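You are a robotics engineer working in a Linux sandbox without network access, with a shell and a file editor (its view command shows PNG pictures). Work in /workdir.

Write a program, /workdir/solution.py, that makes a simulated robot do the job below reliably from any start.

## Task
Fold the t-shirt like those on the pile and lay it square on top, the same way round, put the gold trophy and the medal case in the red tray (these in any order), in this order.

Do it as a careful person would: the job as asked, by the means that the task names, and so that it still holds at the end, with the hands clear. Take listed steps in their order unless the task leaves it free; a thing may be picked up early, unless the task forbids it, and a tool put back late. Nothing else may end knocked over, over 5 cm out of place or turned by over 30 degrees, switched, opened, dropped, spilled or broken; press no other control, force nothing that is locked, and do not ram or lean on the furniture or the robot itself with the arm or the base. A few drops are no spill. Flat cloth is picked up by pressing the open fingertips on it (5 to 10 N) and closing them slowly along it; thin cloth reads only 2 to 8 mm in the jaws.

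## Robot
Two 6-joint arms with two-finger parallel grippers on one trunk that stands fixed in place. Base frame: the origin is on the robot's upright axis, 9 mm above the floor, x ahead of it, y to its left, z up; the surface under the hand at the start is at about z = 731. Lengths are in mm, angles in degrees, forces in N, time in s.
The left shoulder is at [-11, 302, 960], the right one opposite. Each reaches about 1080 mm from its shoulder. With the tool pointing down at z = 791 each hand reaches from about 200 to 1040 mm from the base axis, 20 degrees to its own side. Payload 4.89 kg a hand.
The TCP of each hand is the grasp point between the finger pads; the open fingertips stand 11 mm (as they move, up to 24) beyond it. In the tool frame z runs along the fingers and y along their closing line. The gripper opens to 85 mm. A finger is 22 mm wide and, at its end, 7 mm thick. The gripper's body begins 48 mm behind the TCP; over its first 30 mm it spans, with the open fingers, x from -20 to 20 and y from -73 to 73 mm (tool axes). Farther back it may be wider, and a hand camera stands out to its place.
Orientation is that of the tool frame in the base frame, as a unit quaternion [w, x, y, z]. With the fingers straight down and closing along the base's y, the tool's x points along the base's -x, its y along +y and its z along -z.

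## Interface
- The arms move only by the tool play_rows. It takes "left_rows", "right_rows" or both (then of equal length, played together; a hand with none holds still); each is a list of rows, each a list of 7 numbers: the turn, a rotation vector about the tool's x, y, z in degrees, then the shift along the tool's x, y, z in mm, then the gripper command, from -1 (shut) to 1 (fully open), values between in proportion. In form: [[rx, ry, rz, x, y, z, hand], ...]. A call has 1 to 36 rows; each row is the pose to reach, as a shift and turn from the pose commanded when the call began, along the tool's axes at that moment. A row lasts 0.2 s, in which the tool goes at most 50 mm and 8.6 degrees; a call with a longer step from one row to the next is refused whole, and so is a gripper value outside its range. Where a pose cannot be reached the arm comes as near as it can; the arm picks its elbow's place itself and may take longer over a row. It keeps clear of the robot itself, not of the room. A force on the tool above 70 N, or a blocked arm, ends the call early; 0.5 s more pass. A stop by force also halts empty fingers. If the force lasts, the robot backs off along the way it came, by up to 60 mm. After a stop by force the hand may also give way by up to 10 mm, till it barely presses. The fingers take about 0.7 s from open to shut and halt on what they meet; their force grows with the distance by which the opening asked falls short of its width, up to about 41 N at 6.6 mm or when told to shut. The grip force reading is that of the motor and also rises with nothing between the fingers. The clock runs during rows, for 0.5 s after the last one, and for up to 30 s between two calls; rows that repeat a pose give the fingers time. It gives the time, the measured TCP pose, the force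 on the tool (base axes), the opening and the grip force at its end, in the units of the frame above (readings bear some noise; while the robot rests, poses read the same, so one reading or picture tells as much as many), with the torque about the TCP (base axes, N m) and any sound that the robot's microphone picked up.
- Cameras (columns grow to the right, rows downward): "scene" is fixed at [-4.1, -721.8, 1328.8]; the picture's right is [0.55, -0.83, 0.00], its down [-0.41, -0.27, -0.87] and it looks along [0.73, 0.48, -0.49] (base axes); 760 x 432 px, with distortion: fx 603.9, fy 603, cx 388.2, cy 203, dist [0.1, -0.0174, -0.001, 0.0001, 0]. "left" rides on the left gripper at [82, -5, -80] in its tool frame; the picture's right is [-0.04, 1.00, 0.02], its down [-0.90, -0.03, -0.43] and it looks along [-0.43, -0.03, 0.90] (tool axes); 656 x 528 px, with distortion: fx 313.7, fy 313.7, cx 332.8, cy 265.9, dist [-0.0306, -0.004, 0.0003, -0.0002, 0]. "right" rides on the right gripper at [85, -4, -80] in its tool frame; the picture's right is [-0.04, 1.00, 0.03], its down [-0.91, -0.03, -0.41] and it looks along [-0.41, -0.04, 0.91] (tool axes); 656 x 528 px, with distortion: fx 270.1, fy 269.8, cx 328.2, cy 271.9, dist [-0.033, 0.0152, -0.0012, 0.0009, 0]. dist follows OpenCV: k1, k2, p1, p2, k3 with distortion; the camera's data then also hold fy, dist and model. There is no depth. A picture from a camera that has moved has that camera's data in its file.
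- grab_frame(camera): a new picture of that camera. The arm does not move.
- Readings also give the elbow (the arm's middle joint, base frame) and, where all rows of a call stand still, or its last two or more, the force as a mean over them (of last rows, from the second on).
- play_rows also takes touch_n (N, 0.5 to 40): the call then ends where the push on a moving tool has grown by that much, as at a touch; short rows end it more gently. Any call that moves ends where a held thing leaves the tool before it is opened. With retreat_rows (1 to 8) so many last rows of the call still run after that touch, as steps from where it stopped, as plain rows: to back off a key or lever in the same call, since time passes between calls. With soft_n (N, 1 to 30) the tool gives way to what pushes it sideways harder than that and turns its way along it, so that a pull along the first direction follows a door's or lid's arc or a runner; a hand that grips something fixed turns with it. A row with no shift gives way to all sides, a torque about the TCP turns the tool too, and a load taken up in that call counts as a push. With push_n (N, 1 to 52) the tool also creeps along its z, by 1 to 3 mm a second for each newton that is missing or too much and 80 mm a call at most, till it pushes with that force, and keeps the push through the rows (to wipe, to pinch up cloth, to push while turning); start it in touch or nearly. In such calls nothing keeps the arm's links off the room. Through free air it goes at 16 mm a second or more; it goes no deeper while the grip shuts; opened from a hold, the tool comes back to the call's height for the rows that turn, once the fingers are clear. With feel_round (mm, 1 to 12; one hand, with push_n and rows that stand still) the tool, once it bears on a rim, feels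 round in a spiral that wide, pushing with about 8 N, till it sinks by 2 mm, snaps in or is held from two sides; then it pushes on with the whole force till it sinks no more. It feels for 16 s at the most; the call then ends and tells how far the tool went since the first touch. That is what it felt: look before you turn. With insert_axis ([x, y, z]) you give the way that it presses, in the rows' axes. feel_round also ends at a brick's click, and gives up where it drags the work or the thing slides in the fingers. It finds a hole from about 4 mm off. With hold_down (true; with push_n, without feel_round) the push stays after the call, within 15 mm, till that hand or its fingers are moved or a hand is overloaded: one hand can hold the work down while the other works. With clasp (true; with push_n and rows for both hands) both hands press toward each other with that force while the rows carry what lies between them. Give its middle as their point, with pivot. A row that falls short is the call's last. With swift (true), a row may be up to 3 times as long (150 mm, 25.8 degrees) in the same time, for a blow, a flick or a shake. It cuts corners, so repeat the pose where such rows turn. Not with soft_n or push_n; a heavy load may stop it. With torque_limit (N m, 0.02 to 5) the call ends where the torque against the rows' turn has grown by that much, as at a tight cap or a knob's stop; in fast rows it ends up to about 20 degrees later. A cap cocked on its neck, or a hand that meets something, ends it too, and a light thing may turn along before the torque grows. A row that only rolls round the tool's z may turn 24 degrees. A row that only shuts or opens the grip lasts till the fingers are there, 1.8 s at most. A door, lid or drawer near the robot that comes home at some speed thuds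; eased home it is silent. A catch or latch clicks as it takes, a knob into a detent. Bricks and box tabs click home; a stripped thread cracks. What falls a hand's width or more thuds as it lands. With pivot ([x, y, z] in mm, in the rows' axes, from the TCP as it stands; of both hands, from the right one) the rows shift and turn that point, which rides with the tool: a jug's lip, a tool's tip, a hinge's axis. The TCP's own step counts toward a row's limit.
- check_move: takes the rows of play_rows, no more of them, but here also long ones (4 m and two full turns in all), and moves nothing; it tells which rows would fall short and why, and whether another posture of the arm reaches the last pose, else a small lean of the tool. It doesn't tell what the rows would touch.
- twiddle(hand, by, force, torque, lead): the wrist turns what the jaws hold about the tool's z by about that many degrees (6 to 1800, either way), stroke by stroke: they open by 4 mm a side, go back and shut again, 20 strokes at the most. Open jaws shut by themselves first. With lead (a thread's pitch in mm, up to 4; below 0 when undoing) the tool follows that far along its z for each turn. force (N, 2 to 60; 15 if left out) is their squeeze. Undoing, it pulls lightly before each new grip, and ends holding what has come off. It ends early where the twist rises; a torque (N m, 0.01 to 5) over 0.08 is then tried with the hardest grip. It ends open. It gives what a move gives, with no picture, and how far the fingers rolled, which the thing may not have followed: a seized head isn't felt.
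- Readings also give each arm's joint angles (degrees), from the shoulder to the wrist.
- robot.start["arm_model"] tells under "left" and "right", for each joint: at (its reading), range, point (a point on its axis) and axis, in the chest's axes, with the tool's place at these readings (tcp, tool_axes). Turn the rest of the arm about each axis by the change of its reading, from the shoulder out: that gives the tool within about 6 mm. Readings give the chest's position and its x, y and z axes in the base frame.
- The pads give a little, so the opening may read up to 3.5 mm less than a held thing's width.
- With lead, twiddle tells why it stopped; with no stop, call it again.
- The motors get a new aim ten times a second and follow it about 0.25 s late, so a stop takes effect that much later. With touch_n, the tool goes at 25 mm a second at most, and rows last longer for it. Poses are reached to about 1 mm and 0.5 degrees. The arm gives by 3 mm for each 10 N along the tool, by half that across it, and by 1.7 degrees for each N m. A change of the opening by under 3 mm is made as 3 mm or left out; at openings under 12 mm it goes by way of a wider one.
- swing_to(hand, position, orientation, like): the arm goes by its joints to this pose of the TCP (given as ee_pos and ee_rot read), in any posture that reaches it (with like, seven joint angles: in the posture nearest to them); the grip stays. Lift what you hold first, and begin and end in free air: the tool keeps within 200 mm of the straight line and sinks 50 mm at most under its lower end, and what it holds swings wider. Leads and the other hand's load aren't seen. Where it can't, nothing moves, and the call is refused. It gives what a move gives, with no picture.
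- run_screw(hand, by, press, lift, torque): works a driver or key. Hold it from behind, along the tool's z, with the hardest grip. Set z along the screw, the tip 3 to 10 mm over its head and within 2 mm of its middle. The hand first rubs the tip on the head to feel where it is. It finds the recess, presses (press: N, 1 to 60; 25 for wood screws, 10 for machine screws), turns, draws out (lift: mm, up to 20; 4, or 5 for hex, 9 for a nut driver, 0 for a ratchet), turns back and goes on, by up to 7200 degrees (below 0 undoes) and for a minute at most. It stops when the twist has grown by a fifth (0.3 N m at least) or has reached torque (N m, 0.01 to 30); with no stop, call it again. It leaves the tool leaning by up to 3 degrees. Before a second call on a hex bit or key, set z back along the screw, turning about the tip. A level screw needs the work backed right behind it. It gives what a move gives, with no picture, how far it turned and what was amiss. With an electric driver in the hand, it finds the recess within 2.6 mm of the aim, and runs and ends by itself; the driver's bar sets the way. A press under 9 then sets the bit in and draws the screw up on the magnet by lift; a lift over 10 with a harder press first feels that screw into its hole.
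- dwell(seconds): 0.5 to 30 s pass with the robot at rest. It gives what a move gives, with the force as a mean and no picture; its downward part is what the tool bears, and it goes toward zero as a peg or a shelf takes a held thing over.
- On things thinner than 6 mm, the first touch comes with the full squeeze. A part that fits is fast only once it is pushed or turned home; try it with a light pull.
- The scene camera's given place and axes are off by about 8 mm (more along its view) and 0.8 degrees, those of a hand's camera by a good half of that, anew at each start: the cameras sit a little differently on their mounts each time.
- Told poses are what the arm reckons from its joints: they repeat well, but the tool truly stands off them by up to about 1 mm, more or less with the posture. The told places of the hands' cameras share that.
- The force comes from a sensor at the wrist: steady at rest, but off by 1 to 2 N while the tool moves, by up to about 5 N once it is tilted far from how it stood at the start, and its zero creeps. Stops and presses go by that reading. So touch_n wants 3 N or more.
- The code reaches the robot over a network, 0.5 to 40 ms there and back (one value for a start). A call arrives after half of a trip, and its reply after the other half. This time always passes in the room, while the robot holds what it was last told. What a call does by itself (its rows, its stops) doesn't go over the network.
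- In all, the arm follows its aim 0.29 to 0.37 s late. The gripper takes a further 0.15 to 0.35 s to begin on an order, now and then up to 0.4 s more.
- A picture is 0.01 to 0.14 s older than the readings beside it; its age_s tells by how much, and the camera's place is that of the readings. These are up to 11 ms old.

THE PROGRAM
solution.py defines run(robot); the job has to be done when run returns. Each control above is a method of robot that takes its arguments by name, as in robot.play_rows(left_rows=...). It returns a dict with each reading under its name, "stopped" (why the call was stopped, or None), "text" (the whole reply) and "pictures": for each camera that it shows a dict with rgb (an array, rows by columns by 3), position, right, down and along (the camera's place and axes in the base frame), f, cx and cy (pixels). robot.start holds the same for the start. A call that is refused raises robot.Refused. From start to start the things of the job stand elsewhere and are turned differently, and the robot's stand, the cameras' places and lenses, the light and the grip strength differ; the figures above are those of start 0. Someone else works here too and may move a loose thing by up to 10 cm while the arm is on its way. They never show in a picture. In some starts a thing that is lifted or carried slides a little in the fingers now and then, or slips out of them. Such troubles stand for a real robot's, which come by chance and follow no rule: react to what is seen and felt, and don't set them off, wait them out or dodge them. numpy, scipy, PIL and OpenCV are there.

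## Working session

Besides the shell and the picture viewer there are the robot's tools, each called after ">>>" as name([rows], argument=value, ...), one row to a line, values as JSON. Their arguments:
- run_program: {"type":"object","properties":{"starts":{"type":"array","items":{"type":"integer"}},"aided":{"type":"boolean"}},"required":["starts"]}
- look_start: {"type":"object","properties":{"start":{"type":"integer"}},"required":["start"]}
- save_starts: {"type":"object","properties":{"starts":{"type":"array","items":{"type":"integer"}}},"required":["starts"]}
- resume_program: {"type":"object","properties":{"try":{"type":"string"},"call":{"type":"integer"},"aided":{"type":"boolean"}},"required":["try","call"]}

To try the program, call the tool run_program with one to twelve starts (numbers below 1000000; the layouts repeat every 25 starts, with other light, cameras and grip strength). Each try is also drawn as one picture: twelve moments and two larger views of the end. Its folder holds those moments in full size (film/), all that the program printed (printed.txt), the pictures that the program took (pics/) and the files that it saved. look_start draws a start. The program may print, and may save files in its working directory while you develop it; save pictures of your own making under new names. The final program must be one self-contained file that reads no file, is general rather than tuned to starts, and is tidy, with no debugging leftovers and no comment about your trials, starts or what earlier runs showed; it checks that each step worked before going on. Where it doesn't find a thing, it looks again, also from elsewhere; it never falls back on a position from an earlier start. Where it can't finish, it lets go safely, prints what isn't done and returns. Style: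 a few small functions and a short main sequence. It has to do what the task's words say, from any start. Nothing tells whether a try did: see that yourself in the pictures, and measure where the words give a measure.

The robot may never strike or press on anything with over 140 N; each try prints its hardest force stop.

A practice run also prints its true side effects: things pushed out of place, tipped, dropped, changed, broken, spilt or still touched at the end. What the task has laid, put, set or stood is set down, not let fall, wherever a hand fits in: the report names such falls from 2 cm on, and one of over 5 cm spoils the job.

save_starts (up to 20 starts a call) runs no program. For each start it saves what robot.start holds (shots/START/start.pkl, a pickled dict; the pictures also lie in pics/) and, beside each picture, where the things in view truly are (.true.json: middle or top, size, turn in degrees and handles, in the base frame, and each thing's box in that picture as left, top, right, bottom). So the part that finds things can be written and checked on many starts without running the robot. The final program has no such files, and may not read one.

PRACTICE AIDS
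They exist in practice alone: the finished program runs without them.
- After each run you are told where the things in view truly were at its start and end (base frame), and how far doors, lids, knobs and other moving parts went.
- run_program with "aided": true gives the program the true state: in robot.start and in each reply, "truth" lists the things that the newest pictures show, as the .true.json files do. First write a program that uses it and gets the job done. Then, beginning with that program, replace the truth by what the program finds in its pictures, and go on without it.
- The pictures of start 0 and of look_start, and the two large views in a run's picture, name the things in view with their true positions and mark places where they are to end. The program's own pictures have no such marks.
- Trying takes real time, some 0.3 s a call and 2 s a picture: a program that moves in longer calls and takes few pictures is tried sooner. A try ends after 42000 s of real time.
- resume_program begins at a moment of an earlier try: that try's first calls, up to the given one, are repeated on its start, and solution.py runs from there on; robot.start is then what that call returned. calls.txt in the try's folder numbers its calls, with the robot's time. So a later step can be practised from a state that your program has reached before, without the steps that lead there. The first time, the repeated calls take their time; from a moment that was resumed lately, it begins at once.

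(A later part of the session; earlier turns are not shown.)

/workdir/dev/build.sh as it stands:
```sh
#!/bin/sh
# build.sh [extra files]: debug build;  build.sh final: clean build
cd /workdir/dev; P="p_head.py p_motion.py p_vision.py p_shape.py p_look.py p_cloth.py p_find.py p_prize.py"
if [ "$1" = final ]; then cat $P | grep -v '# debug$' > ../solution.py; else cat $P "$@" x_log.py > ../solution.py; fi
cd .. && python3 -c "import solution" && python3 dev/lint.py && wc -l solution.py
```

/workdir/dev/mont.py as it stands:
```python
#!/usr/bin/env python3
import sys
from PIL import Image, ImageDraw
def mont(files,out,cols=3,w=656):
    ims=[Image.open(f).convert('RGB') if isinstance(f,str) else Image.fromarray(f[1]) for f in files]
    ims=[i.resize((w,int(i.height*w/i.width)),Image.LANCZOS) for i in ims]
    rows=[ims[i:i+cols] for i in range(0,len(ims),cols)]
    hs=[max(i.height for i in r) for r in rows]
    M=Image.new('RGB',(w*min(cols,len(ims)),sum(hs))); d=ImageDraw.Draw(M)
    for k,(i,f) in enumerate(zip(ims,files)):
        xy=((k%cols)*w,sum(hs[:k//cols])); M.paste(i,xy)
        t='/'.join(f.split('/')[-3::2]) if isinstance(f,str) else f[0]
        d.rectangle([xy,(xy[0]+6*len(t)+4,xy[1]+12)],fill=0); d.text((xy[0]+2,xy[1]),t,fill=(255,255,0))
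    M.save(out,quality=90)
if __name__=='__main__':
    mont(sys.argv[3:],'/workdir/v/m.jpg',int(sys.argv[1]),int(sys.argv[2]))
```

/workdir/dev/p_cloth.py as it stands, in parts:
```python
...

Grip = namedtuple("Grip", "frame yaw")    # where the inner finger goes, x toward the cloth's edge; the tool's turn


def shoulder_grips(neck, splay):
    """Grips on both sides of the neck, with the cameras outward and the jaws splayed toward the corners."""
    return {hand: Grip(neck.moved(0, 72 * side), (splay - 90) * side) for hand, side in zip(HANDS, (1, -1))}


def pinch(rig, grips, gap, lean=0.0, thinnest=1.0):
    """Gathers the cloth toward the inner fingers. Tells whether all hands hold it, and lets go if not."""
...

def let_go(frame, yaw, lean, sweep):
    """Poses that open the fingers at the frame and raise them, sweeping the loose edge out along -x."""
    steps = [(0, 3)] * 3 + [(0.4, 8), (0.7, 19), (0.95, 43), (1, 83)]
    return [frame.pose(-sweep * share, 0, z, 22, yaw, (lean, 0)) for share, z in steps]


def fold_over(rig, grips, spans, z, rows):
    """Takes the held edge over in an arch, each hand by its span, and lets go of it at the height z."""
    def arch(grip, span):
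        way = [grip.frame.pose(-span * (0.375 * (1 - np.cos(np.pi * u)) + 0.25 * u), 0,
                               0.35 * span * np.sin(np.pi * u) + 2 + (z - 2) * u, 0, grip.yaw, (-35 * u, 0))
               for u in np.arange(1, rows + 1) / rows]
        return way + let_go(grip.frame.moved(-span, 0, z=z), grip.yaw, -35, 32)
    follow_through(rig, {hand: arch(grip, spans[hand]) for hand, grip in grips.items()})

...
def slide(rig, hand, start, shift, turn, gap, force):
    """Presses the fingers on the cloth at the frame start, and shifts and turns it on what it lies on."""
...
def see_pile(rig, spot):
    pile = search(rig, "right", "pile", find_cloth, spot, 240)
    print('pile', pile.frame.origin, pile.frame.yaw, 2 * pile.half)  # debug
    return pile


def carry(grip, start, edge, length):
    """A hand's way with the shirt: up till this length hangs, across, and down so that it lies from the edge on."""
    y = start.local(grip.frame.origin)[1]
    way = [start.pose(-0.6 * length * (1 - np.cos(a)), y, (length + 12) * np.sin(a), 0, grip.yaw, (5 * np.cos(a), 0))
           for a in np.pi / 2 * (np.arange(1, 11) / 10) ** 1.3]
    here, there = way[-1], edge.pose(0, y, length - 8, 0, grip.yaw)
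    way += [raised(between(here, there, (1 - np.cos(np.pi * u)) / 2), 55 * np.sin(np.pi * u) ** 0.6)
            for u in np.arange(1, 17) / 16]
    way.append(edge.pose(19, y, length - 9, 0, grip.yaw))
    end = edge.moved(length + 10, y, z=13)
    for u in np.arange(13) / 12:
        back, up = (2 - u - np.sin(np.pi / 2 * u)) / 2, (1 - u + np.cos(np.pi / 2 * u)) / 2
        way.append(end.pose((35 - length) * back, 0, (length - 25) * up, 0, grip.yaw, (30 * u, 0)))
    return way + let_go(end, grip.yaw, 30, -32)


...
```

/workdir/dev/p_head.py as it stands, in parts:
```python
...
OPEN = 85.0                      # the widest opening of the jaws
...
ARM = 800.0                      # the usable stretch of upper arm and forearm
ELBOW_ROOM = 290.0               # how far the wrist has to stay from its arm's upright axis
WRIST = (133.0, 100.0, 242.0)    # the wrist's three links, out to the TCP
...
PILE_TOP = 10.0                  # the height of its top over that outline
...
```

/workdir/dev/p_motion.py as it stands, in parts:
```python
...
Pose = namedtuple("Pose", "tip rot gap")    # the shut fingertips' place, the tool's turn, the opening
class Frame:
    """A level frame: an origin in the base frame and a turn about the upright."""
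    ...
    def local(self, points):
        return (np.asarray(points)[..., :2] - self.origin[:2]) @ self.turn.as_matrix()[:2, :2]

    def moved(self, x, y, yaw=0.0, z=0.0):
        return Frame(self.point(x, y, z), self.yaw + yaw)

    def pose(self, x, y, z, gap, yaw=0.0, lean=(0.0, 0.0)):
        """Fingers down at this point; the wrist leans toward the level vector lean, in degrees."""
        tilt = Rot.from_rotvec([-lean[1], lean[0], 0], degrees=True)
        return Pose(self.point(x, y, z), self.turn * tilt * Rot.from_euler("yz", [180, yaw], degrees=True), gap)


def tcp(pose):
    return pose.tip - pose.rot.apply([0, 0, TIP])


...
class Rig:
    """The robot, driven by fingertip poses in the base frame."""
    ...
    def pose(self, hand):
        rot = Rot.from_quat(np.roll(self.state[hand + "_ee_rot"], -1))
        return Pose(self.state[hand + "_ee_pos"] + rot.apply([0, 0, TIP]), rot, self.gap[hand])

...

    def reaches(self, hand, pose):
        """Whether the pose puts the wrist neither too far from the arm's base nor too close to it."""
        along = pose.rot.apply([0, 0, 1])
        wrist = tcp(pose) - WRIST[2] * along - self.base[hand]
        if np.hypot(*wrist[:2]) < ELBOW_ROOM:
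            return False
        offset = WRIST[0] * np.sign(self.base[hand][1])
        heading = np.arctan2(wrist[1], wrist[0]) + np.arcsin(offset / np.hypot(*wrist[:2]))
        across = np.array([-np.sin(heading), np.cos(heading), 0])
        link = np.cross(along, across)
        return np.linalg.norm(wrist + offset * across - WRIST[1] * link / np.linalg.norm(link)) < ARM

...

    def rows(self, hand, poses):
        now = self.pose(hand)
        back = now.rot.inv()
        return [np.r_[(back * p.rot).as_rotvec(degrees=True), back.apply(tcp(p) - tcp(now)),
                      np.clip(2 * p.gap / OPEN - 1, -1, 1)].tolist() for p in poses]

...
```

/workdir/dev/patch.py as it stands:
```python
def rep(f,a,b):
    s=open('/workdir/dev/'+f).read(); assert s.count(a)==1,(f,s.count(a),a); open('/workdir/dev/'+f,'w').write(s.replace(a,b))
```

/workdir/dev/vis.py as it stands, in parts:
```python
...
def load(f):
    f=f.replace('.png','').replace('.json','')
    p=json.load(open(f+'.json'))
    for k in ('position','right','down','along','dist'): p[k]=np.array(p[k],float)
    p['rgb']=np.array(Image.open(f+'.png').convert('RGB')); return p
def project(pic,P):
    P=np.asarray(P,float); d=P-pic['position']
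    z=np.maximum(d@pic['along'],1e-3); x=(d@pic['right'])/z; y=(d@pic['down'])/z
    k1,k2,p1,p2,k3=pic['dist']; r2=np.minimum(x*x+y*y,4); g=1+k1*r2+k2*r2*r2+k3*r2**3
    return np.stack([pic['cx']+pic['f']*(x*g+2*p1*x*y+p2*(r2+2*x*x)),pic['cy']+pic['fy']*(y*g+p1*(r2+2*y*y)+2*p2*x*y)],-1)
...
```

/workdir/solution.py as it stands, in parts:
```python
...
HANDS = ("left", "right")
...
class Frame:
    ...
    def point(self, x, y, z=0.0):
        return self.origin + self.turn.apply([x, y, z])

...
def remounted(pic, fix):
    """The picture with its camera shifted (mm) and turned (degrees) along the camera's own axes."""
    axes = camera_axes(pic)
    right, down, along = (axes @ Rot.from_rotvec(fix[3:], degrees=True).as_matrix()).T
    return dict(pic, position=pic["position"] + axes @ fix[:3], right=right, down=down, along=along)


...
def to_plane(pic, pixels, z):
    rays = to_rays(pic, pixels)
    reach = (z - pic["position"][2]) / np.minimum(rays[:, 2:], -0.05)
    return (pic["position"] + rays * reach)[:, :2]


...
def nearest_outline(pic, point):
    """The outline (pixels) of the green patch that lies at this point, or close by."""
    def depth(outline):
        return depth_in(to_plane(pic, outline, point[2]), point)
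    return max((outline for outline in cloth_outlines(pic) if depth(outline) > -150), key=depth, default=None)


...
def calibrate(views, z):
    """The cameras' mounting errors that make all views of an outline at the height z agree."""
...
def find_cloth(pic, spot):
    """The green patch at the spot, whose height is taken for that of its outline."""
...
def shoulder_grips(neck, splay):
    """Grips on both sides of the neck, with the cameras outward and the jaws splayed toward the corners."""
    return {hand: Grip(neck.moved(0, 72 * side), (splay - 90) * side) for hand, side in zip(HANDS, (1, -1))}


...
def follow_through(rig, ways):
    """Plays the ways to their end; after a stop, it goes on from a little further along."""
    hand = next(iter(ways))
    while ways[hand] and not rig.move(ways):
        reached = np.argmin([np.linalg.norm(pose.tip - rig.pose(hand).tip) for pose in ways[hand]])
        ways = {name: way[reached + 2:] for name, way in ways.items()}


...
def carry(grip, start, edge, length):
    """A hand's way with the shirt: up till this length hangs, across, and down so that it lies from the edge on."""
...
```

```bash
cd /workdir && cut -c1-1500 runs/031_start80/log.txt
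```

```text
{'left': {'at': [10.15, 0.94, 0.0, 97.75, 98.64, 89.97, 10.12], 'range': [[-170.0, 170.0], [-95.0, 112.0], [0.0, 0.0], [2.0, 164.0], [-66.0, 273.0], [-170.0, 170.0], [-175.0, 175.0]], 'point': [[60.0, 420.0, 0.0], [35.7, 284.2, 0.0], [35.7, 284.2, 0.0], [65.6, 411.9, 424.9], [447.0, 343.6, 365.7], [424.7, 218.6, 365.7], [523.0, 200.9, 265.7]], 'axis': [[0.0, 0.0, -1.0], [0.1762, 0.9844, 0.0], [0.0, 0.0, 0.0], [0.1762, 0.9844, 0.0], [-0.1762, -0.9844, 0.0], [0.9844, -0.1762, -0.0008], [0.0009, 0.0003, 1.0]], 'slides': [False, False, False, False, False, False, False], 'tcp': [522.9, 200.9, 123.6], 'tool_axes': [[-1.0, 0.0006, 0.0009], [0.0006, 1.0, -0.0003], [-0.0009, -0.0003, -1.0]]}, 'right': {'at': [-4.21, 7.37, 0.0, 99.33, 106.68, 90.03, -4.19], 'range': [[-170.0, 170.0], [-95.0, 112.0], [0.0, 0.0], [2.0, 164.0], [-66.0, 273.0], [-170.0, 170.0], [-175.0, 175.0]], 'point': [[60.0, -420.0, 0.0], [70.1, -282.4, 0.0], [70.1, -282.4, 0.0], [114.9, -417.0, 421.5], [489.3, -444.6, 308.8], [498.7, -317.9, 308.8], [598.3, -325.3, 208.8]], 'axis': [[0.0, 0.0, 1.0], [0.0734, 0.9973, 0.0], [0.0, 0.0, 0.0], [0.0734, 0.9973, 0.0], [-0.0734, -0.9973, 0.0], [-0.9973, 0.0734, 0.0004], [-0.0004, -0.0005, -1.0]], 'slides': [False, False, False, False, False, False, False], 'tcp': [598.3, -325.4, 66.8], 'tool_axes': [[-1.0, 0.0003, 0.0004], [0.0003, 1.0, -0.0005], [-0.0004, -0.0005, -1.0]]}}
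clock: 64.0
left_ee_pos: [580.5, 492.5, 804.8]
left_ee_rot: [-0.002, -0.167, 0.986, 0.0]
left_wrist_force: [0.4, 0.1, -0.2]
left_torque: [-0.01, 0.07, 0.02]
left_opening: 41.6
left_gripper_force: 0.0
left_joint angles: [-22.7, 22.6, 0.0, 118.6, 141.0, 90.0, -3.5]
left_elbow: [212.9, 477.0, 1352.1]
right_ee_pos: [290.3, 349.3, 805.8]
right_ee_rot: [-0.002, -0.17, 0.985, 0.0]
right_wrist_force: [0.6, -0.1, 0.1]
right_torque: [0.03, 0.08, 0.01]
right_opening: 41.2
right_gripper_force: 0.1
right_joint angles: [63.7, 52.9, 0.0, 62.6, 115.2, 89.8, 44.1]
right_elbow: [204.1, -113.0, 1217.0]
left joints allow a turn about the tool's z of: [170.0, -170.0]
right joints allow a turn about the tool's z of: [130.0, -220.0]
chest position: [0.3, 0.1, 960.0]
chest axes: [[1.0, 0.0, 0.0], [0.0, 1.0, 0.0], [0.0, 0.0, 1.0]]
left [580.4 492.5 780.8] [ 0.   0.2 19.2]
right [290.2 349.3 781.8] [ 0.   0.2 19.6]
left [579.4 496.8 745. ] [ 0. -0. 19.]
right [294.  355.2 753. ] [ 0. -0. 19.]
left hand would fall short: row 1 (row 1: the arm would meet the other arm; short by 21.0 mm and 0.0 degrees; another posture of the arm reaches the last pose)
right hand would fall short: row 1 (row 1: the arm would meet the other arm; short by 10.0 mm and 0.0 degrees; no clear posture reaches the last pose from here; it does with the tool turned by [-5.0, 14.0, 0.0] degrees about the base axes)
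R -20 L -10 arm arm arm arm arm arm arm arm arm arm
R -20 L 0 arm arm arm arm arm arm arm arm arm arm
R -20 L 10 arm arm arm arm arm arm arm arm arm arm
R -20 L 20 arm arm arm arm arm arm arm arm arm arm
R -10 L -10 arm arm arm arm arm arm arm arm arm ok 
R -10 L 0 arm arm arm arm arm arm arm arm arm ok 
R -10 L 10 arm arm arm arm arm arm arm arm arm arm
R -10 L 20 arm arm arm arm arm arm arm arm arm arm
R 0 L -10 ok  arm arm arm ok  arm ok  ok  arm ok 
560 270 19 every row is in reach
538 270 19 left hand would fall short: row 1 (row 1: the arm would meet the other arm; short by 21.0 mm and 0.0 degrees; another posture of the arm reaches the last pose)
right hand would fall short: row 1 (row 1: the arm would meet the other arm; short by 10.0 mm and 0.0 degrees; no clear posture reaches the 
500 270 19 left hand would fall short: row 1 (row 1: the arm would meet the other arm; short by 31.0 mm and 0.0 degrees; another posture of the arm reaches the last pose)
right hand would fall short: row 1 (row 1: the arm would meet the other arm; short by 41.0 mm and 0.0 degrees; no clear posture reaches the 
460 270 19 left hand would fall short: row 1 (row 1: the arm would meet the other arm; short by 72.0 mm and 0.0 degrees; no clear posture reaches the last pose from here; it does with the tool turned by [7.0, 13.0, 0.0] degrees about the base axes)
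right hand would fall short: row 1 (row 1: the arm would meet 
500 200 10 every row is in reach
460 200 10 right hand would fall short: row 1 (row 1: the arm would meet the other arm; short by 61.0 mm and 9.0 degrees; no clear posture reaches the last pose from here; it does with the tool turned by [-5.0, 30.0, 0.0] degrees about the base axes)
481 164 7 every row is in reach
460 140 0 every row is in reach
430 140 0 right hand would fall short: row 1 (row 1: the arm would meet the other arm; short by 59.0 mm and 14.0 degrees; no clear posture reaches the last pose from here; it does with the tool turned by [-21.0, 21.0, 0.0] degrees about the base axes)
430 60 -5 every row is in reach
R 0 L 0 ok  arm arm arm ok  arm ok  ok  arm ok 
R 0 L 10 ok  arm arm arm ok  arm ok  ok  arm ok 
R 0 L 20 ok  ok  arm arm ok  arm ok  ok  arm ok 
R 10 L -10 ok  ok  arm arm ok  ok  ok  ok  ok  ok 
R 10 L 0 ok  ok  arm arm ok  ok  ok  ok  ok  ok 
R 10 L 10 ok  ok  arm arm ok  ok  ok  ok  ok  ok 
R 10 L 20 ok  ok  arm arm ok  ok  ok  ok  ok  ok 
R 20 L -10 arm arm ok  ok  ok  arm arm arm arm arm
R 20 L 0 ok  ok  ok  arm ok  ok  ok  ok  ok  ok 
R 20 L 10 ok  ok  ok  arm ok  ok  ok  ok  ok  ok 
R 20 L 20 ok  ok  ok  arm ok  ok  ok  ok  ok  ok 
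```

```bash
cd /workdir/dev && python3 - <<'E'
from patch import rep
rep('p_head.py',"how far the wrist has to stay from its arm's upright axis","how far a wrist has to stay from either arm's upright axis")
s=open('p_motion.py').read()
a=s.index('    def reaches(self'); b=s.index('    def rows(self')
s=s[:a]+'''    def strain(self, hand, pose):
        """Where the wrist wants to go: off an arm's base that is too close, or toward its own if that is too far."""
        along = pose.rot.apply([0, 0, 1])
        spans = {name: tcp(pose) - WRIST[2] * along - base for name, base in self.base.items()}
        wrist, nearest = spans[hand], min(spans.values(), key=np.linalg.norm)
        if np.hypot(*nearest[:2]) < ELBOW_ROOM:
            return nearest
        offset = WRIST[0] * np.sign(self.base[hand][1])
        heading = np.arctan2(wrist[1], wrist[0]) + np.arcsin(offset / np.hypot(*wrist[:2]))
        across = np.array([-np.sin(heading), np.cos(heading), 0])
        link = np.cross(along, across)
        stretch = np.linalg.norm(wrist + offset * across - WRIST[1] * link / np.linalg.norm(link))
        return -wrist if stretch > ARM else None

    def in_reach(self, hand, pose, pivot=None, level=False):
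        """The pose, leant about its tip or a pivot as far as reach needs; with level, the fingertips stay level."""
        toward = self.strain(hand, pose)
        if toward is None:
            return pose
        pivot = pose.tip if pivot is None else pivot
        axis = np.cross([0, 0, 1], toward)
        if level:
            closing = pose.rot.apply([0, 1, 0])
            axis = closing * np.sign(closing @ axis)
        for lean in range(32):
            turn = Rot.from_rotvec(axis / np.linalg.norm(axis) * lean, degrees=True)
            leant = Pose(pivot + turn.apply(pose.tip - pivot), turn * pose.rot, pose.gap)
            if self.strain(hand, leant) is None:
                break
        return leant

'''+s[b:]
open('p_motion.py','w').write(s)
E
grep -n "reaches(" p_*.py
cat > e14.py <<'E'

def run(robot):
    rig = Rig(robot)
    pile = Frame([584, -216.5, 776], 7)
    print('pile', pile.origin, pile.yaw)
    both = see_pile(rig, pile.moved(0, 0, z=PILE_TOP + 15))
    print('end', pile.local(both.outline).min(0), pile.local(both.outline).max(0))
    shirt = pile.moved(24, -11, 7, z=PILE_TOP + 15)
    slide(rig, "right", shirt, pile.origin - shirt.origin, -7, OPEN, 3)
    both = see_pile(rig, pile.moved(0, 0, z=PILE_TOP + 15))
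    print('end', pile.local(both.outline).min(0), pile.local(both.outline).max(0))
E
./build.sh e14.py
```

```text
unused set()
long lines [828, 830, 831, 832]
836 solution.py
```

>>> resume_program(try="030_start83", call=66)

```text
start 83: the program ran to its end; ended at 168 s after 9 calls; force stops 0; side effects: none; picture: runs/032_start83/film.png
truly, at the start (base frame, mm): green t-shirt middle [638.0, 227.0, 747.0], its own corners (two of the hem, then the upper outer ends) [[443.0, 18.0, 747.0], [378.0, 345.0, 747.0], [701.0, 496.0, 748.0], [799.0, 1.0, 748.0]], the middle of its top edge [836.0, 266.0, 747.0], 100% lying open; gold trophy middle [805.0, -98.0, 782.0], turned 142.0 degrees; prize tray top [837.0, -281.0, 749.0], turned 99.0 degrees; medal case middle [850.0, -82.0, 756.0], turned -160.0 degrees; folded green t-shirt middle [586.0, -217.0, 776.0], turned -83.0 degrees; folded green t-shirt middle [595.0, -215.0, 755.0], turned -86.0 degrees; white shirt board middle [590.0, -212.0, 742.0], turned -85.0 degrees; cream folding board middle [632.0, 225.0, 742.0], turned -79.0 degrees; red tray middle [837.0, -281.0, 756.0], turned 99.0 degrees; small prize board middle [817.0, -205.0, 742.0], turned -81.0 degrees
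truly, at the end (base frame, mm): green t-shirt middle [580.0, -219.0, 800.0], its own corners (two of the hem, then the upper outer ends) [[680.0, -178.0, 798.0], [687.0, -242.0, 801.0], [585.0, -216.0, 791.0], [563.0, -211.0, 794.0]], the middle of its top edge [689.0, -201.0, 793.0], 27% lying open; gold trophy middle [805.0, -98.0, 782.0], turned 142.0 degrees; prize tray top [837.0, -281.0, 749.0], turned 99.0 degrees; medal case middle [850.0, -82.0, 756.0], turned -160.0 degrees; folded green t-shirt middle [571.0, -213.0, 776.0], turned -86.0 degrees; folded green t-shirt middle [582.0, -213.0, 755.0], turned -89.0 degrees; white shirt board middle [590.0, -212.0, 742.0], turned -85.0 degrees; cream folding board middle [632.0, 225.0, 742.0], turned -79.0 degrees; small prize board middle [817.0, -205.0, 742.0], turned -81.0 degrees; red tray middle [837.0, -281.0, 756.0], turned 99.0 degrees
```

```bash
cd /workdir && cut -c1-170 runs/032_start83/log.txt; cd dev; python3 stages.py 2 450 end 032
```

```text
pile [ 584.  -216.5  776. ] 7
#1 t=155.7/7 l[ 519.5  399.8 1028.5] F-0.4 o85.2 r[ 609.9 -211.8 1065.2] F0.0 o85.2
#2 grab_frame right
pile [ 604.5 -223.5  801. ] 11.102964222211286 [253.6 195.4]
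end [-106.2 -122.2] [149.5  92.8]
#3 t=157.9/9 l[ 519.7  399.6 1029.5] F-0.2 o85.2 r[ 608.1 -225.1  860.5] F0.7 o85.2
#4 t=161.4/35 touch_n=3 r[ 608.9 -225.   807.4] F2.9 o85.2 !! stopped in row 14 (right hand): the force on the tool changed by as much as was asked; the commanded pose no
#5 t=163.3/62 push_n=3 r[ 608.8 -225.   807.6] F2.9 o85.2
#6 t=164.8/87 push_n=3 r[ 584.  -217.3  807.3] F3.3 o85.6
#7 t=166.2/102 r[ 583.6 -217.   866.8] F0.1 o85.2
#8 t=168.3/103 l[ 519.7  399.7 1029.5] F-0.2 o85.2 r[ 609.1 -213.7 1064.3] F0.0 o85.2
#9 grab_frame right
pile [ 588.7 -219.   801. ] 7.487765658803435 [249.2 194.2]
end [-120.1 -109.8] [129.4  94.8]
2
```

View /workdir/v/m.jpg

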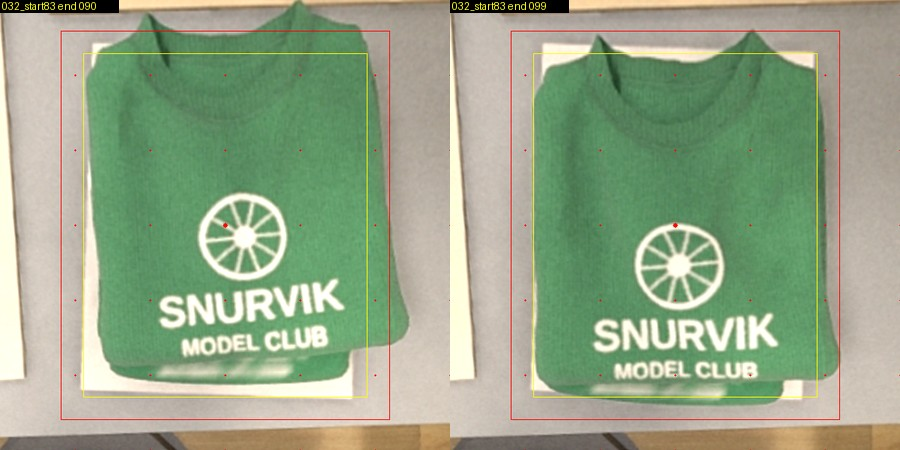

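```bash
cd /workdir/dev
cat > /tmp/e.py <<'E'
import sys,re; sys.path.insert(0,'/workdir/dev'); sys.path.insert(0,'/workdir')
from vis import *
import solution as S
d='/workdir/runs/030_start83/pics/'
views=[]
for n in ('007_left','009_left','012_left','014_right','017_right'):
    p=load(d+n); views.append((n[4:],p,S.nearest_outline(p,np.array([635,226,745.]))))
fix=S.calibrate(views,746+3); print(fix)
p=S.remounted(load(d+'075_left'),fix['left']); k=S.find_cloth(p,S.Frame([540,130,758],0)); print(k.frame.origin,k.frame.yaw,2*k.half)
q=S.remounted(load(d+'077_right'),fix['right']); l=S.find_cloth(q,S.Frame([584,-216,777],0)); print(l.frame.origin,l.frame.yaw,2*l.half)
open('e15.py','w').write(f'''
def run(robot):
    rig = Rig(robot); rig.gap = dict(left=0, right=0)
    print(robot.start["text"])
    spot, half, pile, bite = Frame({[*k.frame.origin[:2].tolist(),746]}, {k.frame.yaw}), np.array({k.half.tolist()}), Frame({l.frame.origin.tolist()}, {l.frame.yaw}), 59
    print('pile', pile.origin, pile.yaw)
    start, end = spot.moved(half[0] - bite, 0), pile.moved(5 - {l.half[0]}, 0, z=PILE_TOP)
    for h in HANDS: print(start.local(rig.pose(h).tip))
    ways = {{hand: carry(grip, start, end, 2 * half[0] - bite) for hand, grip in shoulder_grips(start, 0).items()}}
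    for a, b in ((0,0),(0,10),(10,27),(27,34),(34,40),(40,43),(43,44),(44,45),(45,46),(46,47)):
        follow_through(rig, {{h: w[a:b] for h, w in ways.items()}})
        for c in ("scene","right"): robot.grab_frame(camera=c)
    both = pile.local(see_pile(rig, pile.moved(0, 0, z=PILE_TOP + 15)).outline)
    print('end', both.min(0), both.max(0))
''')
E
python3 /tmp/e.py; ./build.sh e15.py
```

```text
{'left': array([ -1.1919132 ,   0.08107102, -10.44510665,   0.4053937 ,
         0.09817215,  -0.29260816]), 'right': array([ 0.94404166, -1.90176972,  7.96430444, -0.03871702,  0.33047974,
       -0.56879722])}
[543.88882926 116.66020635 758.        ] 7.862611333136924 [227.46694128 188.32554179]
[ 585.21329543 -215.84827687  777.        ] 7.116061422442001 [220.38517338 179.81460538]
unused set()
long lines [810, 831, 833, 834, 835]
839 solution.py
```

>>> resume_program(try="030_start83", call=64)

```text
start 83: the program ran to its end; ended at 161 s after 31 calls; force stops 0; side effects: none; picture: runs/033_start83/film.png
truly, at the start (base frame, mm): green t-shirt middle [638.0, 227.0, 747.0], its own corners (two of the hem, then the upper outer ends) [[443.0, 18.0, 747.0], [378.0, 345.0, 747.0], [701.0, 496.0, 748.0], [799.0, 1.0, 748.0]], the middle of its top edge [836.0, 266.0, 747.0], 100% lying open; gold trophy middle [805.0, -98.0, 782.0], turned 142.0 degrees; prize tray top [837.0, -281.0, 749.0], turned 99.0 degrees; medal case middle [850.0, -82.0, 756.0], turned -160.0 degrees; folded green t-shirt middle [586.0, -217.0, 776.0], turned -83.0 degrees; folded green t-shirt middle [595.0, -215.0, 755.0], turned -86.0 degrees; white shirt board middle [590.0, -212.0, 742.0], turned -85.0 degrees; cream folding board middle [632.0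, 225.0, 742.0], turned -79.0 degrees; red tray middle [837.0, -281.0, 756.0], turned 99.0 degrees; small prize board middle [817.0, -205.0, 742.0], turned -81.0 degrees
truly, at the end (base frame, mm): green t-shirt middle [598.0, -224.0, 801.0], its own corners (two of the hem, then the upper outer ends) [[695.0, -177.0, 797.0], [706.0, -239.0, 801.0], [601.0, -220.0, 791.0], [578.0, -217.0, 795.0]], the middle of its top edge [706.0, -199.0, 792.0], 27% lying open; gold trophy middle [805.0, -98.0, 782.0], turned 142.0 degrees; prize tray top [837.0, -281.0, 749.0], turned 99.0 degrees; medal case middle [850.0, -82.0, 756.0], turned -160.0 degrees; folded green t-shirt middle [586.0, -217.0, 776.0], turned -83.0 degrees; folded green t-shirt middle [596.0, -215.0, 755.0], turned -86.0 degrees; white shirt board middle [590.0, -212.0, 742.0], turned -85.0 degrees; cream folding board middle [632.0, 225.0, 742.0], turned -79.0 degrees; small prize board middle [817.0, -205.0, 742.0], turned -81.0 degrees; red tray middle [837.0, -281.0, 756.0], turned 99.0 degrees
```

```bash
cd /workdir && grep -v -E 'grab_frame|joint|chest|elbow|torque' runs/033_start83/log.txt | cut -c1-170 ; cd dev; cat > seq.py <<'E'
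import sys,re; sys.path.insert(0,'/workdir/dev')
from vis import *
d=glob.glob(f'/workdir/runs/{sys.argv[1]}_*')[0]; c=np.array(eval(sys.argv[2]),float); out=[]
for f in sorted(glob.glob(d+'/pics/*scene.png')):
    p=load(f); u,v=project(p,c).astype(int); im=np.pad(p['rgb'],((200,200),(200,200),(0,0)))[v+200-95:v+200+65,u+200-100:u+200+100]
    out.append((os.path.basename(f)[:3],cv2.resize(im,None,fx=2,fy=2,interpolation=cv2.INTER_CUBIC)))
for f in sorted(glob.glob(d+'/pics/*right.png'))[:len(out)]: out.append((os.path.basename(f)[:3],load(f)['rgb']))
mont(out,'/workdir/v/m.jpg',5,360)
E
python3 seq.py 033 "(600,-216,800)"
```

```text
clock: 141.3
left_ee_pos: [590.9, 195.3, 776.1]
left_ee_rot: [-0.026, 0.654, 0.755, -0.032]
left_wrist_force: [1.5, -0.7, 7.2]
left_mean force: [1.94, -0.77, 6.73]
left_opening: 6.8
left_gripper_force: 17.8
right_ee_pos: [610.0, 53.8, 777.0]
right_ee_rot: [0.03, 0.752, -0.657, -0.028]
right_wrist_force: [1.4, 1.2, 6.2]
right_mean force: [1.43, 1.35, 6.75]
right_opening: 7.6
right_gripper_force: 18.0
pile [ 585.2 -215.8  777. ] 7.116061422442001
[ 0.6 71.4]
[  0.2 -71.2]
#3 t=144.1/40 l[487.  181.5 947.3] F-0.2 o6.4 r[508.3  39.3 948.1] F-1.1 o6.4
#6 t=148.3/87 l[ 490.4 -155.5  970.8] F-0.3 o6.4 r[ 507.3 -297.9  969.4] F-0.7 o6.4
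#9 t=150.4/121 l[ 602.9 -141.2  910.7] F-0.4 o6.4 r[ 620.5 -284.6  909.7] F-0.5 o6.4
#12 t=152.4/157 l[ 660.6 -132.9  821. ] F1.7 o6.4 r[ 678.7 -276.4  821.1] F0.8 o6.4
#15 t=153.8/179 l[ 660.3 -132.7  823.9] F0.7 o22.4 r[ 679.1 -276.6  823.4] F0.3 o22.4
#18 t=154.7/190 l[ 672.4 -131.6  829.6] F0.5 o22.4 r[ 690.7 -275.6  828.9] F0.5 o22.4
#21 t=155.7/200 l[ 681.4 -129.4  839.9] F0.4 o22.4 r[ 700.8 -273.4  839.4] F0.3 o22.4
#24 t=156.6/210 l[ 688.1 -128.7  865.5] F0.4 o22.4 r[ 709.5 -273.4  863.8] F0.8 o22.4
#27 t=157.6/217 l[ 689.5 -127.8  904.3] F0.8 o22.4 r[ 710.4 -272.6  903.8] F0.1 o22.4
#30 t=161.4/221 l[ 521.   400.6 1027.8] F-0.3 o85.2 r[ 610.2 -213.1 1066.2] F0.1 o84.8
pile [ 605.1 -224.6  802. ] 10.96217637341997 [253.1 194.7]
end [-106.9 -122.7] [148.2  90.2]
```

View /workdir/v/m.jpg

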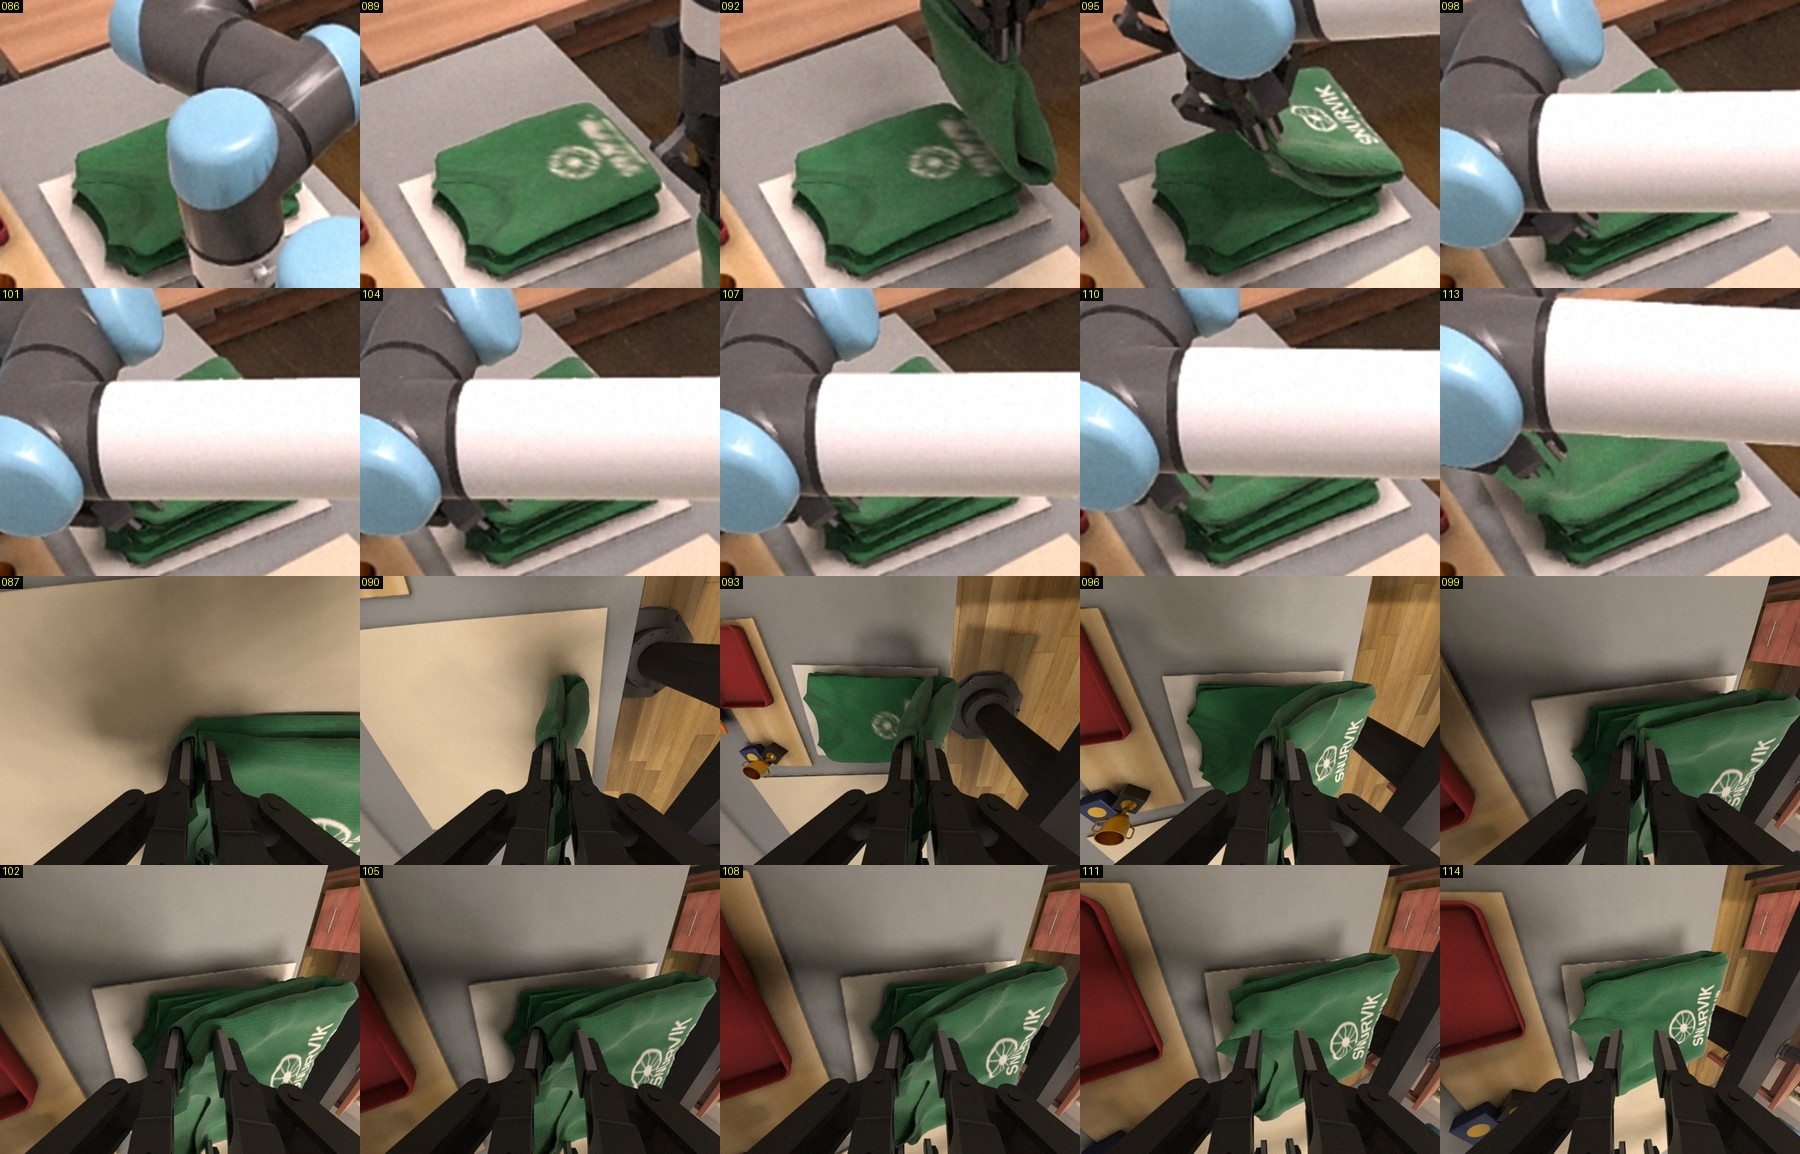

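```bash
cd /workdir/dev && python3 - <<'E'
from patch import rep
rep('p_cloth.py','''    return way + let_go(end, grip.yaw, 30, -32)
''','''    return way + [end.pose(x, 0, z, gap, grip.yaw, (30, 0)) for x, z, gap in DRAW_OUT]
''')
rep('p_cloth.py','''def let_go(frame, yaw, lean, sweep):
    """Poses that open the fingers at the frame and raise them, sweeping the loose edge out along -x."""
    steps = [(0, 3)] * 3 + [(0.4, 8), (0.7, 19), (0.95, 43), (1, 83)]
    return [frame.pose(-sweep * share, 0, z, 22, yaw, (lean, 0)) for share, z in steps]


''','')
rep('p_cloth.py','''        return way + let_go(grip.frame.moved(-span, 0, z=z), grip.yaw, -35, 32)
''','''        return way + [grip.frame.pose(-span - x, 0, z + up, gap, grip.yaw, (-35, 0)) for x, up, gap in SWEEP_OUT]
''')
rep('p_cloth.py','''x toward the cloth's edge; the tool's turn

''','''x toward the cloth's edge; the tool's turn

# Two ways to let go, as rows of (onward, up, opening). The first sweeps a limp edge flat with the upper finger.
# The second raises that finger in its place and draws the lower one out, so that a stiff edge isn't dragged along.
SWEEP_OUT = [(0, 3, 22)] * 3 + [(13, 8, 22), (22, 19, 22), (30, 43, 22), (32, 83, 22)]
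DRAW_OUT = ([(0, 3, 22)] * 2 + [(5 * i, 3 + 2 * i, min(30 + 8 * i, 62)) for i in range(6)]
            + [(40, 24, 62), (55, 45, 62), (60, 85, 62)])

''')
E
cat > mk15.py <<'E'
"""builds e15.py: the lay-down alone, to be resumed after the last pinch of these tries"""
import sys,re,pickle; sys.path.insert(0,'/workdir/dev'); sys.path.insert(0,'/workdir')
from vis import *
import solution as S
if not os.path.exists('t15.pkl'):
  T={}
  for run,(x,y,z),pl in (('030_start83',(632,225,746),(586,-217)),('030_start89',(694,257,748),(624,-185)),('030_start90',(544,220,743.5),(506,-277)),('030_start87',(638,217,746),(528,-230)),('030_start79',(667,31,746.5),(446,-382)),('027_start85',(537,74,738),(388,-341)),
      ('020_start57',(551,42,755),(371,-382)),('020_start62',(638,217,746),(528,-230)),('020_start72',None or (600,200,748),(526,-248))):
    d=f'/workdir/runs/{run}'; F=[f for f in sorted(glob.glob(d+'/pics/*.png')) if '/000_' not in f]
    C=[int(l.split()[0]) for l in open(d+'/calls.txt') if 'grab' in l]
    r=[i for i,f in enumerate(F) if 'right' in f][0]; views=[]
    for f in F[r-3:r+2]:
        p=load(f); views.append((f.split('_')[-1][:-4],p,S.nearest_outline(p,np.array([x,y,z],float))))
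    fix=S.calibrate(views,z+3)
    k=max(i for i,f in enumerate(F) if 'left' in f)
    p=S.remounted(load(F[k]),fix['left']); pk=S.find_cloth(p,S.Frame([*S.to_plane(p,[[p['cx'],p['cy']-40]],z)[0],z+12],0))
    l=S.find_cloth(S.remounted(load(F[k+1]),fix['right']),S.Frame([*pl,z+31],0))
    T[run]=(C[k+1]+5,[*pk.frame.origin[:2].tolist(),z],float(pk.frame.yaw),float(pk.half[0]),l.frame.origin.tolist(),float(l.frame.yaw),float(l.half[0]))
    print(run,C[k+1]+5,2*pk.half,2*l.half)
  pickle.dump(T,open('t15.pkl','wb'))
T=pickle.load(open('t15.pkl','rb'))
open('e15.py','w').write(f'''
T = {list(T.values())}
def run(robot):
    rig = Rig(robot); rig.gap = dict(left=0, right=0); bite = 59
    _, o, yaw, half, po, pyaw, ph = min(T, key=lambda t: np.hypot(*(Frame(t[1], t[2]).point(t[3] - bite, 72) - rig.pose("left").tip)[:2]))
    pile = Frame(po, pyaw)
    print('pile', pile.origin, pile.yaw)
    start, end = Frame(o, yaw).moved(half - bite, 0), pile.moved({sys.argv[2]} - ph, 0, z=PILE_TOP)
    print([start.local(rig.pose(h).tip) for h in HANDS], 2 * half)
    ways = {{hand: carry(grip, start, end, 2 * half - bite) for hand, grip in shoulder_grips(start, 0).items()}}
    for a, b in {sys.argv[1]}:
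        follow_through(rig, {{h: w[a:b] for h, w in ways.items()}})
        for c in HANDS: robot.grab_frame(camera=c)
    both = pile.local(see_pile(rig, pile.moved(0, 0, z=PILE_TOP + 15)).outline)
    print('end', both.min(0), both.max(0))
''')
E
./build.sh final; python3 mk15.py "((0,40),(40,99))" 5; ./build.sh e15.py
```

```text
unused set()
long lines []
795 solution.py
030_start83 64 [227.46694128 188.32554179] [220.38517338 179.81460538]
030_start89 64 [211.36927499 182.25416851] [221.07915201 180.37220164]
030_start90 66 [217.03818632 187.90450902] [221.55483252 180.91134354]
030_start87 64 [210.22751942 191.10668243] [220.09728522 179.24756628]
030_start79 62 [217.90883571 185.70135639] [219.91132157 179.82454534]
027_start85 64 [218.94048094 189.6774323 ] [221.08141817 180.4352064 ]
020_start57 64 [211.22434401 179.87714263] [219.04364853 178.66566756]
020_start62 64 [210.25824632 190.99317662] [221.03298237 180.2696665 ]
020_start72 62 [210.93370153 188.86819679] [221.22231476 180.81461918]
unused set()
long lines [807, 810, 832, 834, 835, 836]
840 solution.py
```

>>> resume_program(try="030_start83", call=64)

```text
start 83: the program ran to its end; ended at 158 s after 9 calls; force stops 0; side effects: none; picture: runs/034_start83/film.png
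truly, at the start (base frame, mm): green t-shirt middle [638.0, 227.0, 747.0], its own corners (two of the hem, then the upper outer ends) [[443.0, 18.0, 747.0], [378.0, 345.0, 747.0], [701.0, 496.0, 748.0], [799.0, 1.0, 748.0]], the middle of its top edge [836.0, 266.0, 747.0], 100% lying open; gold trophy middle [805.0, -98.0, 782.0], turned 142.0 degrees; prize tray top [837.0, -281.0, 749.0], turned 99.0 degrees; medal case middle [850.0, -82.0, 756.0], turned -160.0 degrees; folded green t-shirt middle [586.0, -217.0, 776.0], turned -83.0 degrees; folded green t-shirt middle [595.0, -215.0, 755.0], turned -86.0 degrees; white shirt board middle [590.0, -212.0, 742.0], turned -85.0 degrees; cream folding board middle [632.0, 225.0, 742.0], turned -79.0 degrees; red tray middle [837.0, -281.0, 756.0], turned 99.0 degrees; small prize board middle [817.0, -205.0, 742.0], turned -81.0 degrees
truly, at the end (base frame, mm): green t-shirt middle [619.0, -231.0, 799.0], its own corners (two of the hem, then the upper outer ends) [[710.0, -172.0, 793.0], [725.0, -232.0, 785.0], [621.0, -226.0, 791.0], [598.0, -226.0, 795.0]], the middle of its top edge [720.0, -193.0, 782.0], 27% lying open; gold trophy middle [805.0, -98.0, 782.0], turned 142.0 degrees; prize tray top [837.0, -281.0, 749.0], turned 99.0 degrees; medal case middle [850.0, -82.0, 756.0], turned -160.0 degrees; folded green t-shirt middle [586.0, -217.0, 776.0], turned -83.0 degrees; folded green t-shirt middle [596.0, -215.0, 755.0], turned -86.0 degrees; white shirt board middle [590.0, -212.0, 742.0], turned -85.0 degrees; cream folding board middle [632.0, 225.0, 742.0], turned -79.0 degrees; small prize board middle [817.0, -205.0, 742.0], turned -81.0 degrees; red tray middle [837.0, -281.0, 756.0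], turned 99.0 degrees
```

```bash
cd /workdir/dev && cat > /tmp/e.py <<'E'
import sys,re; sys.path.insert(0,'/workdir/dev')
from vis import *
out=[]
def crop(f):
    im=load(f)['rgb'][190:450,220:480]; im=(255*np.clip(im/255*1.5,0,1)**0.6).astype(np.uint8)
    return (f[-26:-4],cv2.resize(im,None,fx=2,fy=2,interpolation=cv2.INTER_CUBIC))
for n in ('087','099','102','105','108','111'): out.append(crop(f'/workdir/runs/033_start83/pics/{n}_right.png'))
F=sorted(glob.glob('/workdir/runs/034_start83/pics/*.png')); print(F)
out.append(crop(F[0])); out.append(('end',load(F[-1])['rgb'][:,64:592]))
mont(out,'/workdir/v/m.jpg',4,420)
E
python3 /tmp/e.py; grep -v grab ../runs/034_start83/log.txt
```

```text
['/workdir/runs/034_start83/pics/089_left.png', '/workdir/runs/034_start83/pics/090_right.png', '/workdir/runs/034_start83/pics/092_left.png', '/workdir/runs/034_start83/pics/093_right.png', '/workdir/runs/034_start83/pics/096_right.png']
pile [ 585.2 -215.8  777. ] 7.116061422442001
[array([ 0.6, 71.4]), array([  0.2, -71.2])] 227.46694127664242
#1 t=149.2/96 l[ 623.4 -139.2  879.3] F0.5 o6.4 r[ 644.2 -280.9  880.1] F1.0 o6.4
#2 t=150.7/119 l[ 660.8 -132.7  821.6] F1.3 o6.4 r[ 678.9 -276.4  821.5] F1.5 o6.4
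#5 t=154.0/155 l[ 715.9 -122.8  907.4] F0.8 o62.4 r[ 737.8 -268.7  906. ] F0.2 o62.0
#8 t=157.7/166 l[ 521.1  400.  1027.8] F-0.2 o83.6 r[ 609.9 -212.7 1064.8] F0.1 o84.0
pile [ 611.4 -232.9  802. ] 10.070146881579362 [262.3 209.2]
end [-107.2 -140.4] [156.4  89.4]
```

View /workdir/v/m.jpg

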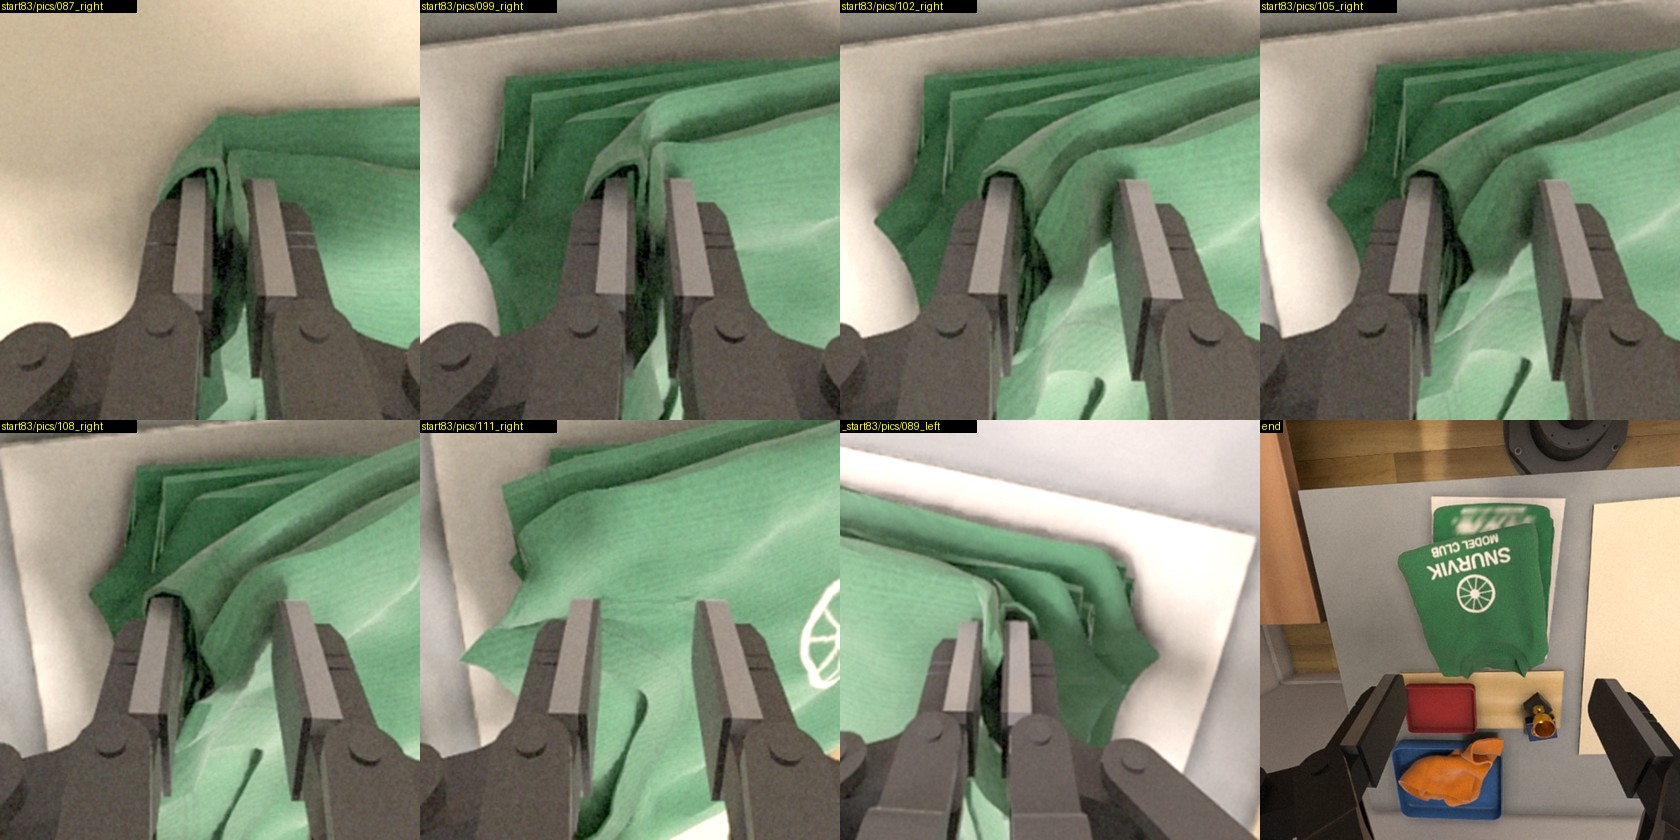

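```bash
cd /workdir/dev; python3 - <<'E'
s=open('p_cloth.py').read()
a=s.index('# Two ways to let go'); b=s.index('def shoulder_grips')
s=s[:a]+'''# Two ways to let go, as steps of (onward, up). The first sweeps a limp edge flat. The second rises before it goes
# on, as a finger that has got in between the layers would drag the shirt along.
SWEEP_OUT = [(0, 3)] * 3 + [(13, 8), (22, 19), (30, 43), (32, 83)]
DRAW_OUT = [(-3, 3)] * 3 + [(-3, 10), (-3, 20), (0, 32), (8, 45), (18, 60), (24, 83)]


'''+s[b:]
s=s.replace('z + up, gap, grip.yaw, (-35, 0)) for x, up, gap in','z + up, 22, grip.yaw, (-35, 0)) for x, up in')
s=s.replace('end.pose(x, 0, z, gap, grip.yaw, (30, 0)) for x, z, gap in','end.pose(x, 0, up, 22, grip.yaw, (30, 0)) for x, up in')
open('p_cloth.py','w').write(s)
E
python3 mk15.py "((0,40),(40,99))" 5; ./build.sh e15.py
```

```text
unused set()
long lines [806, 809, 831, 833, 834, 835]
839 solution.py
```

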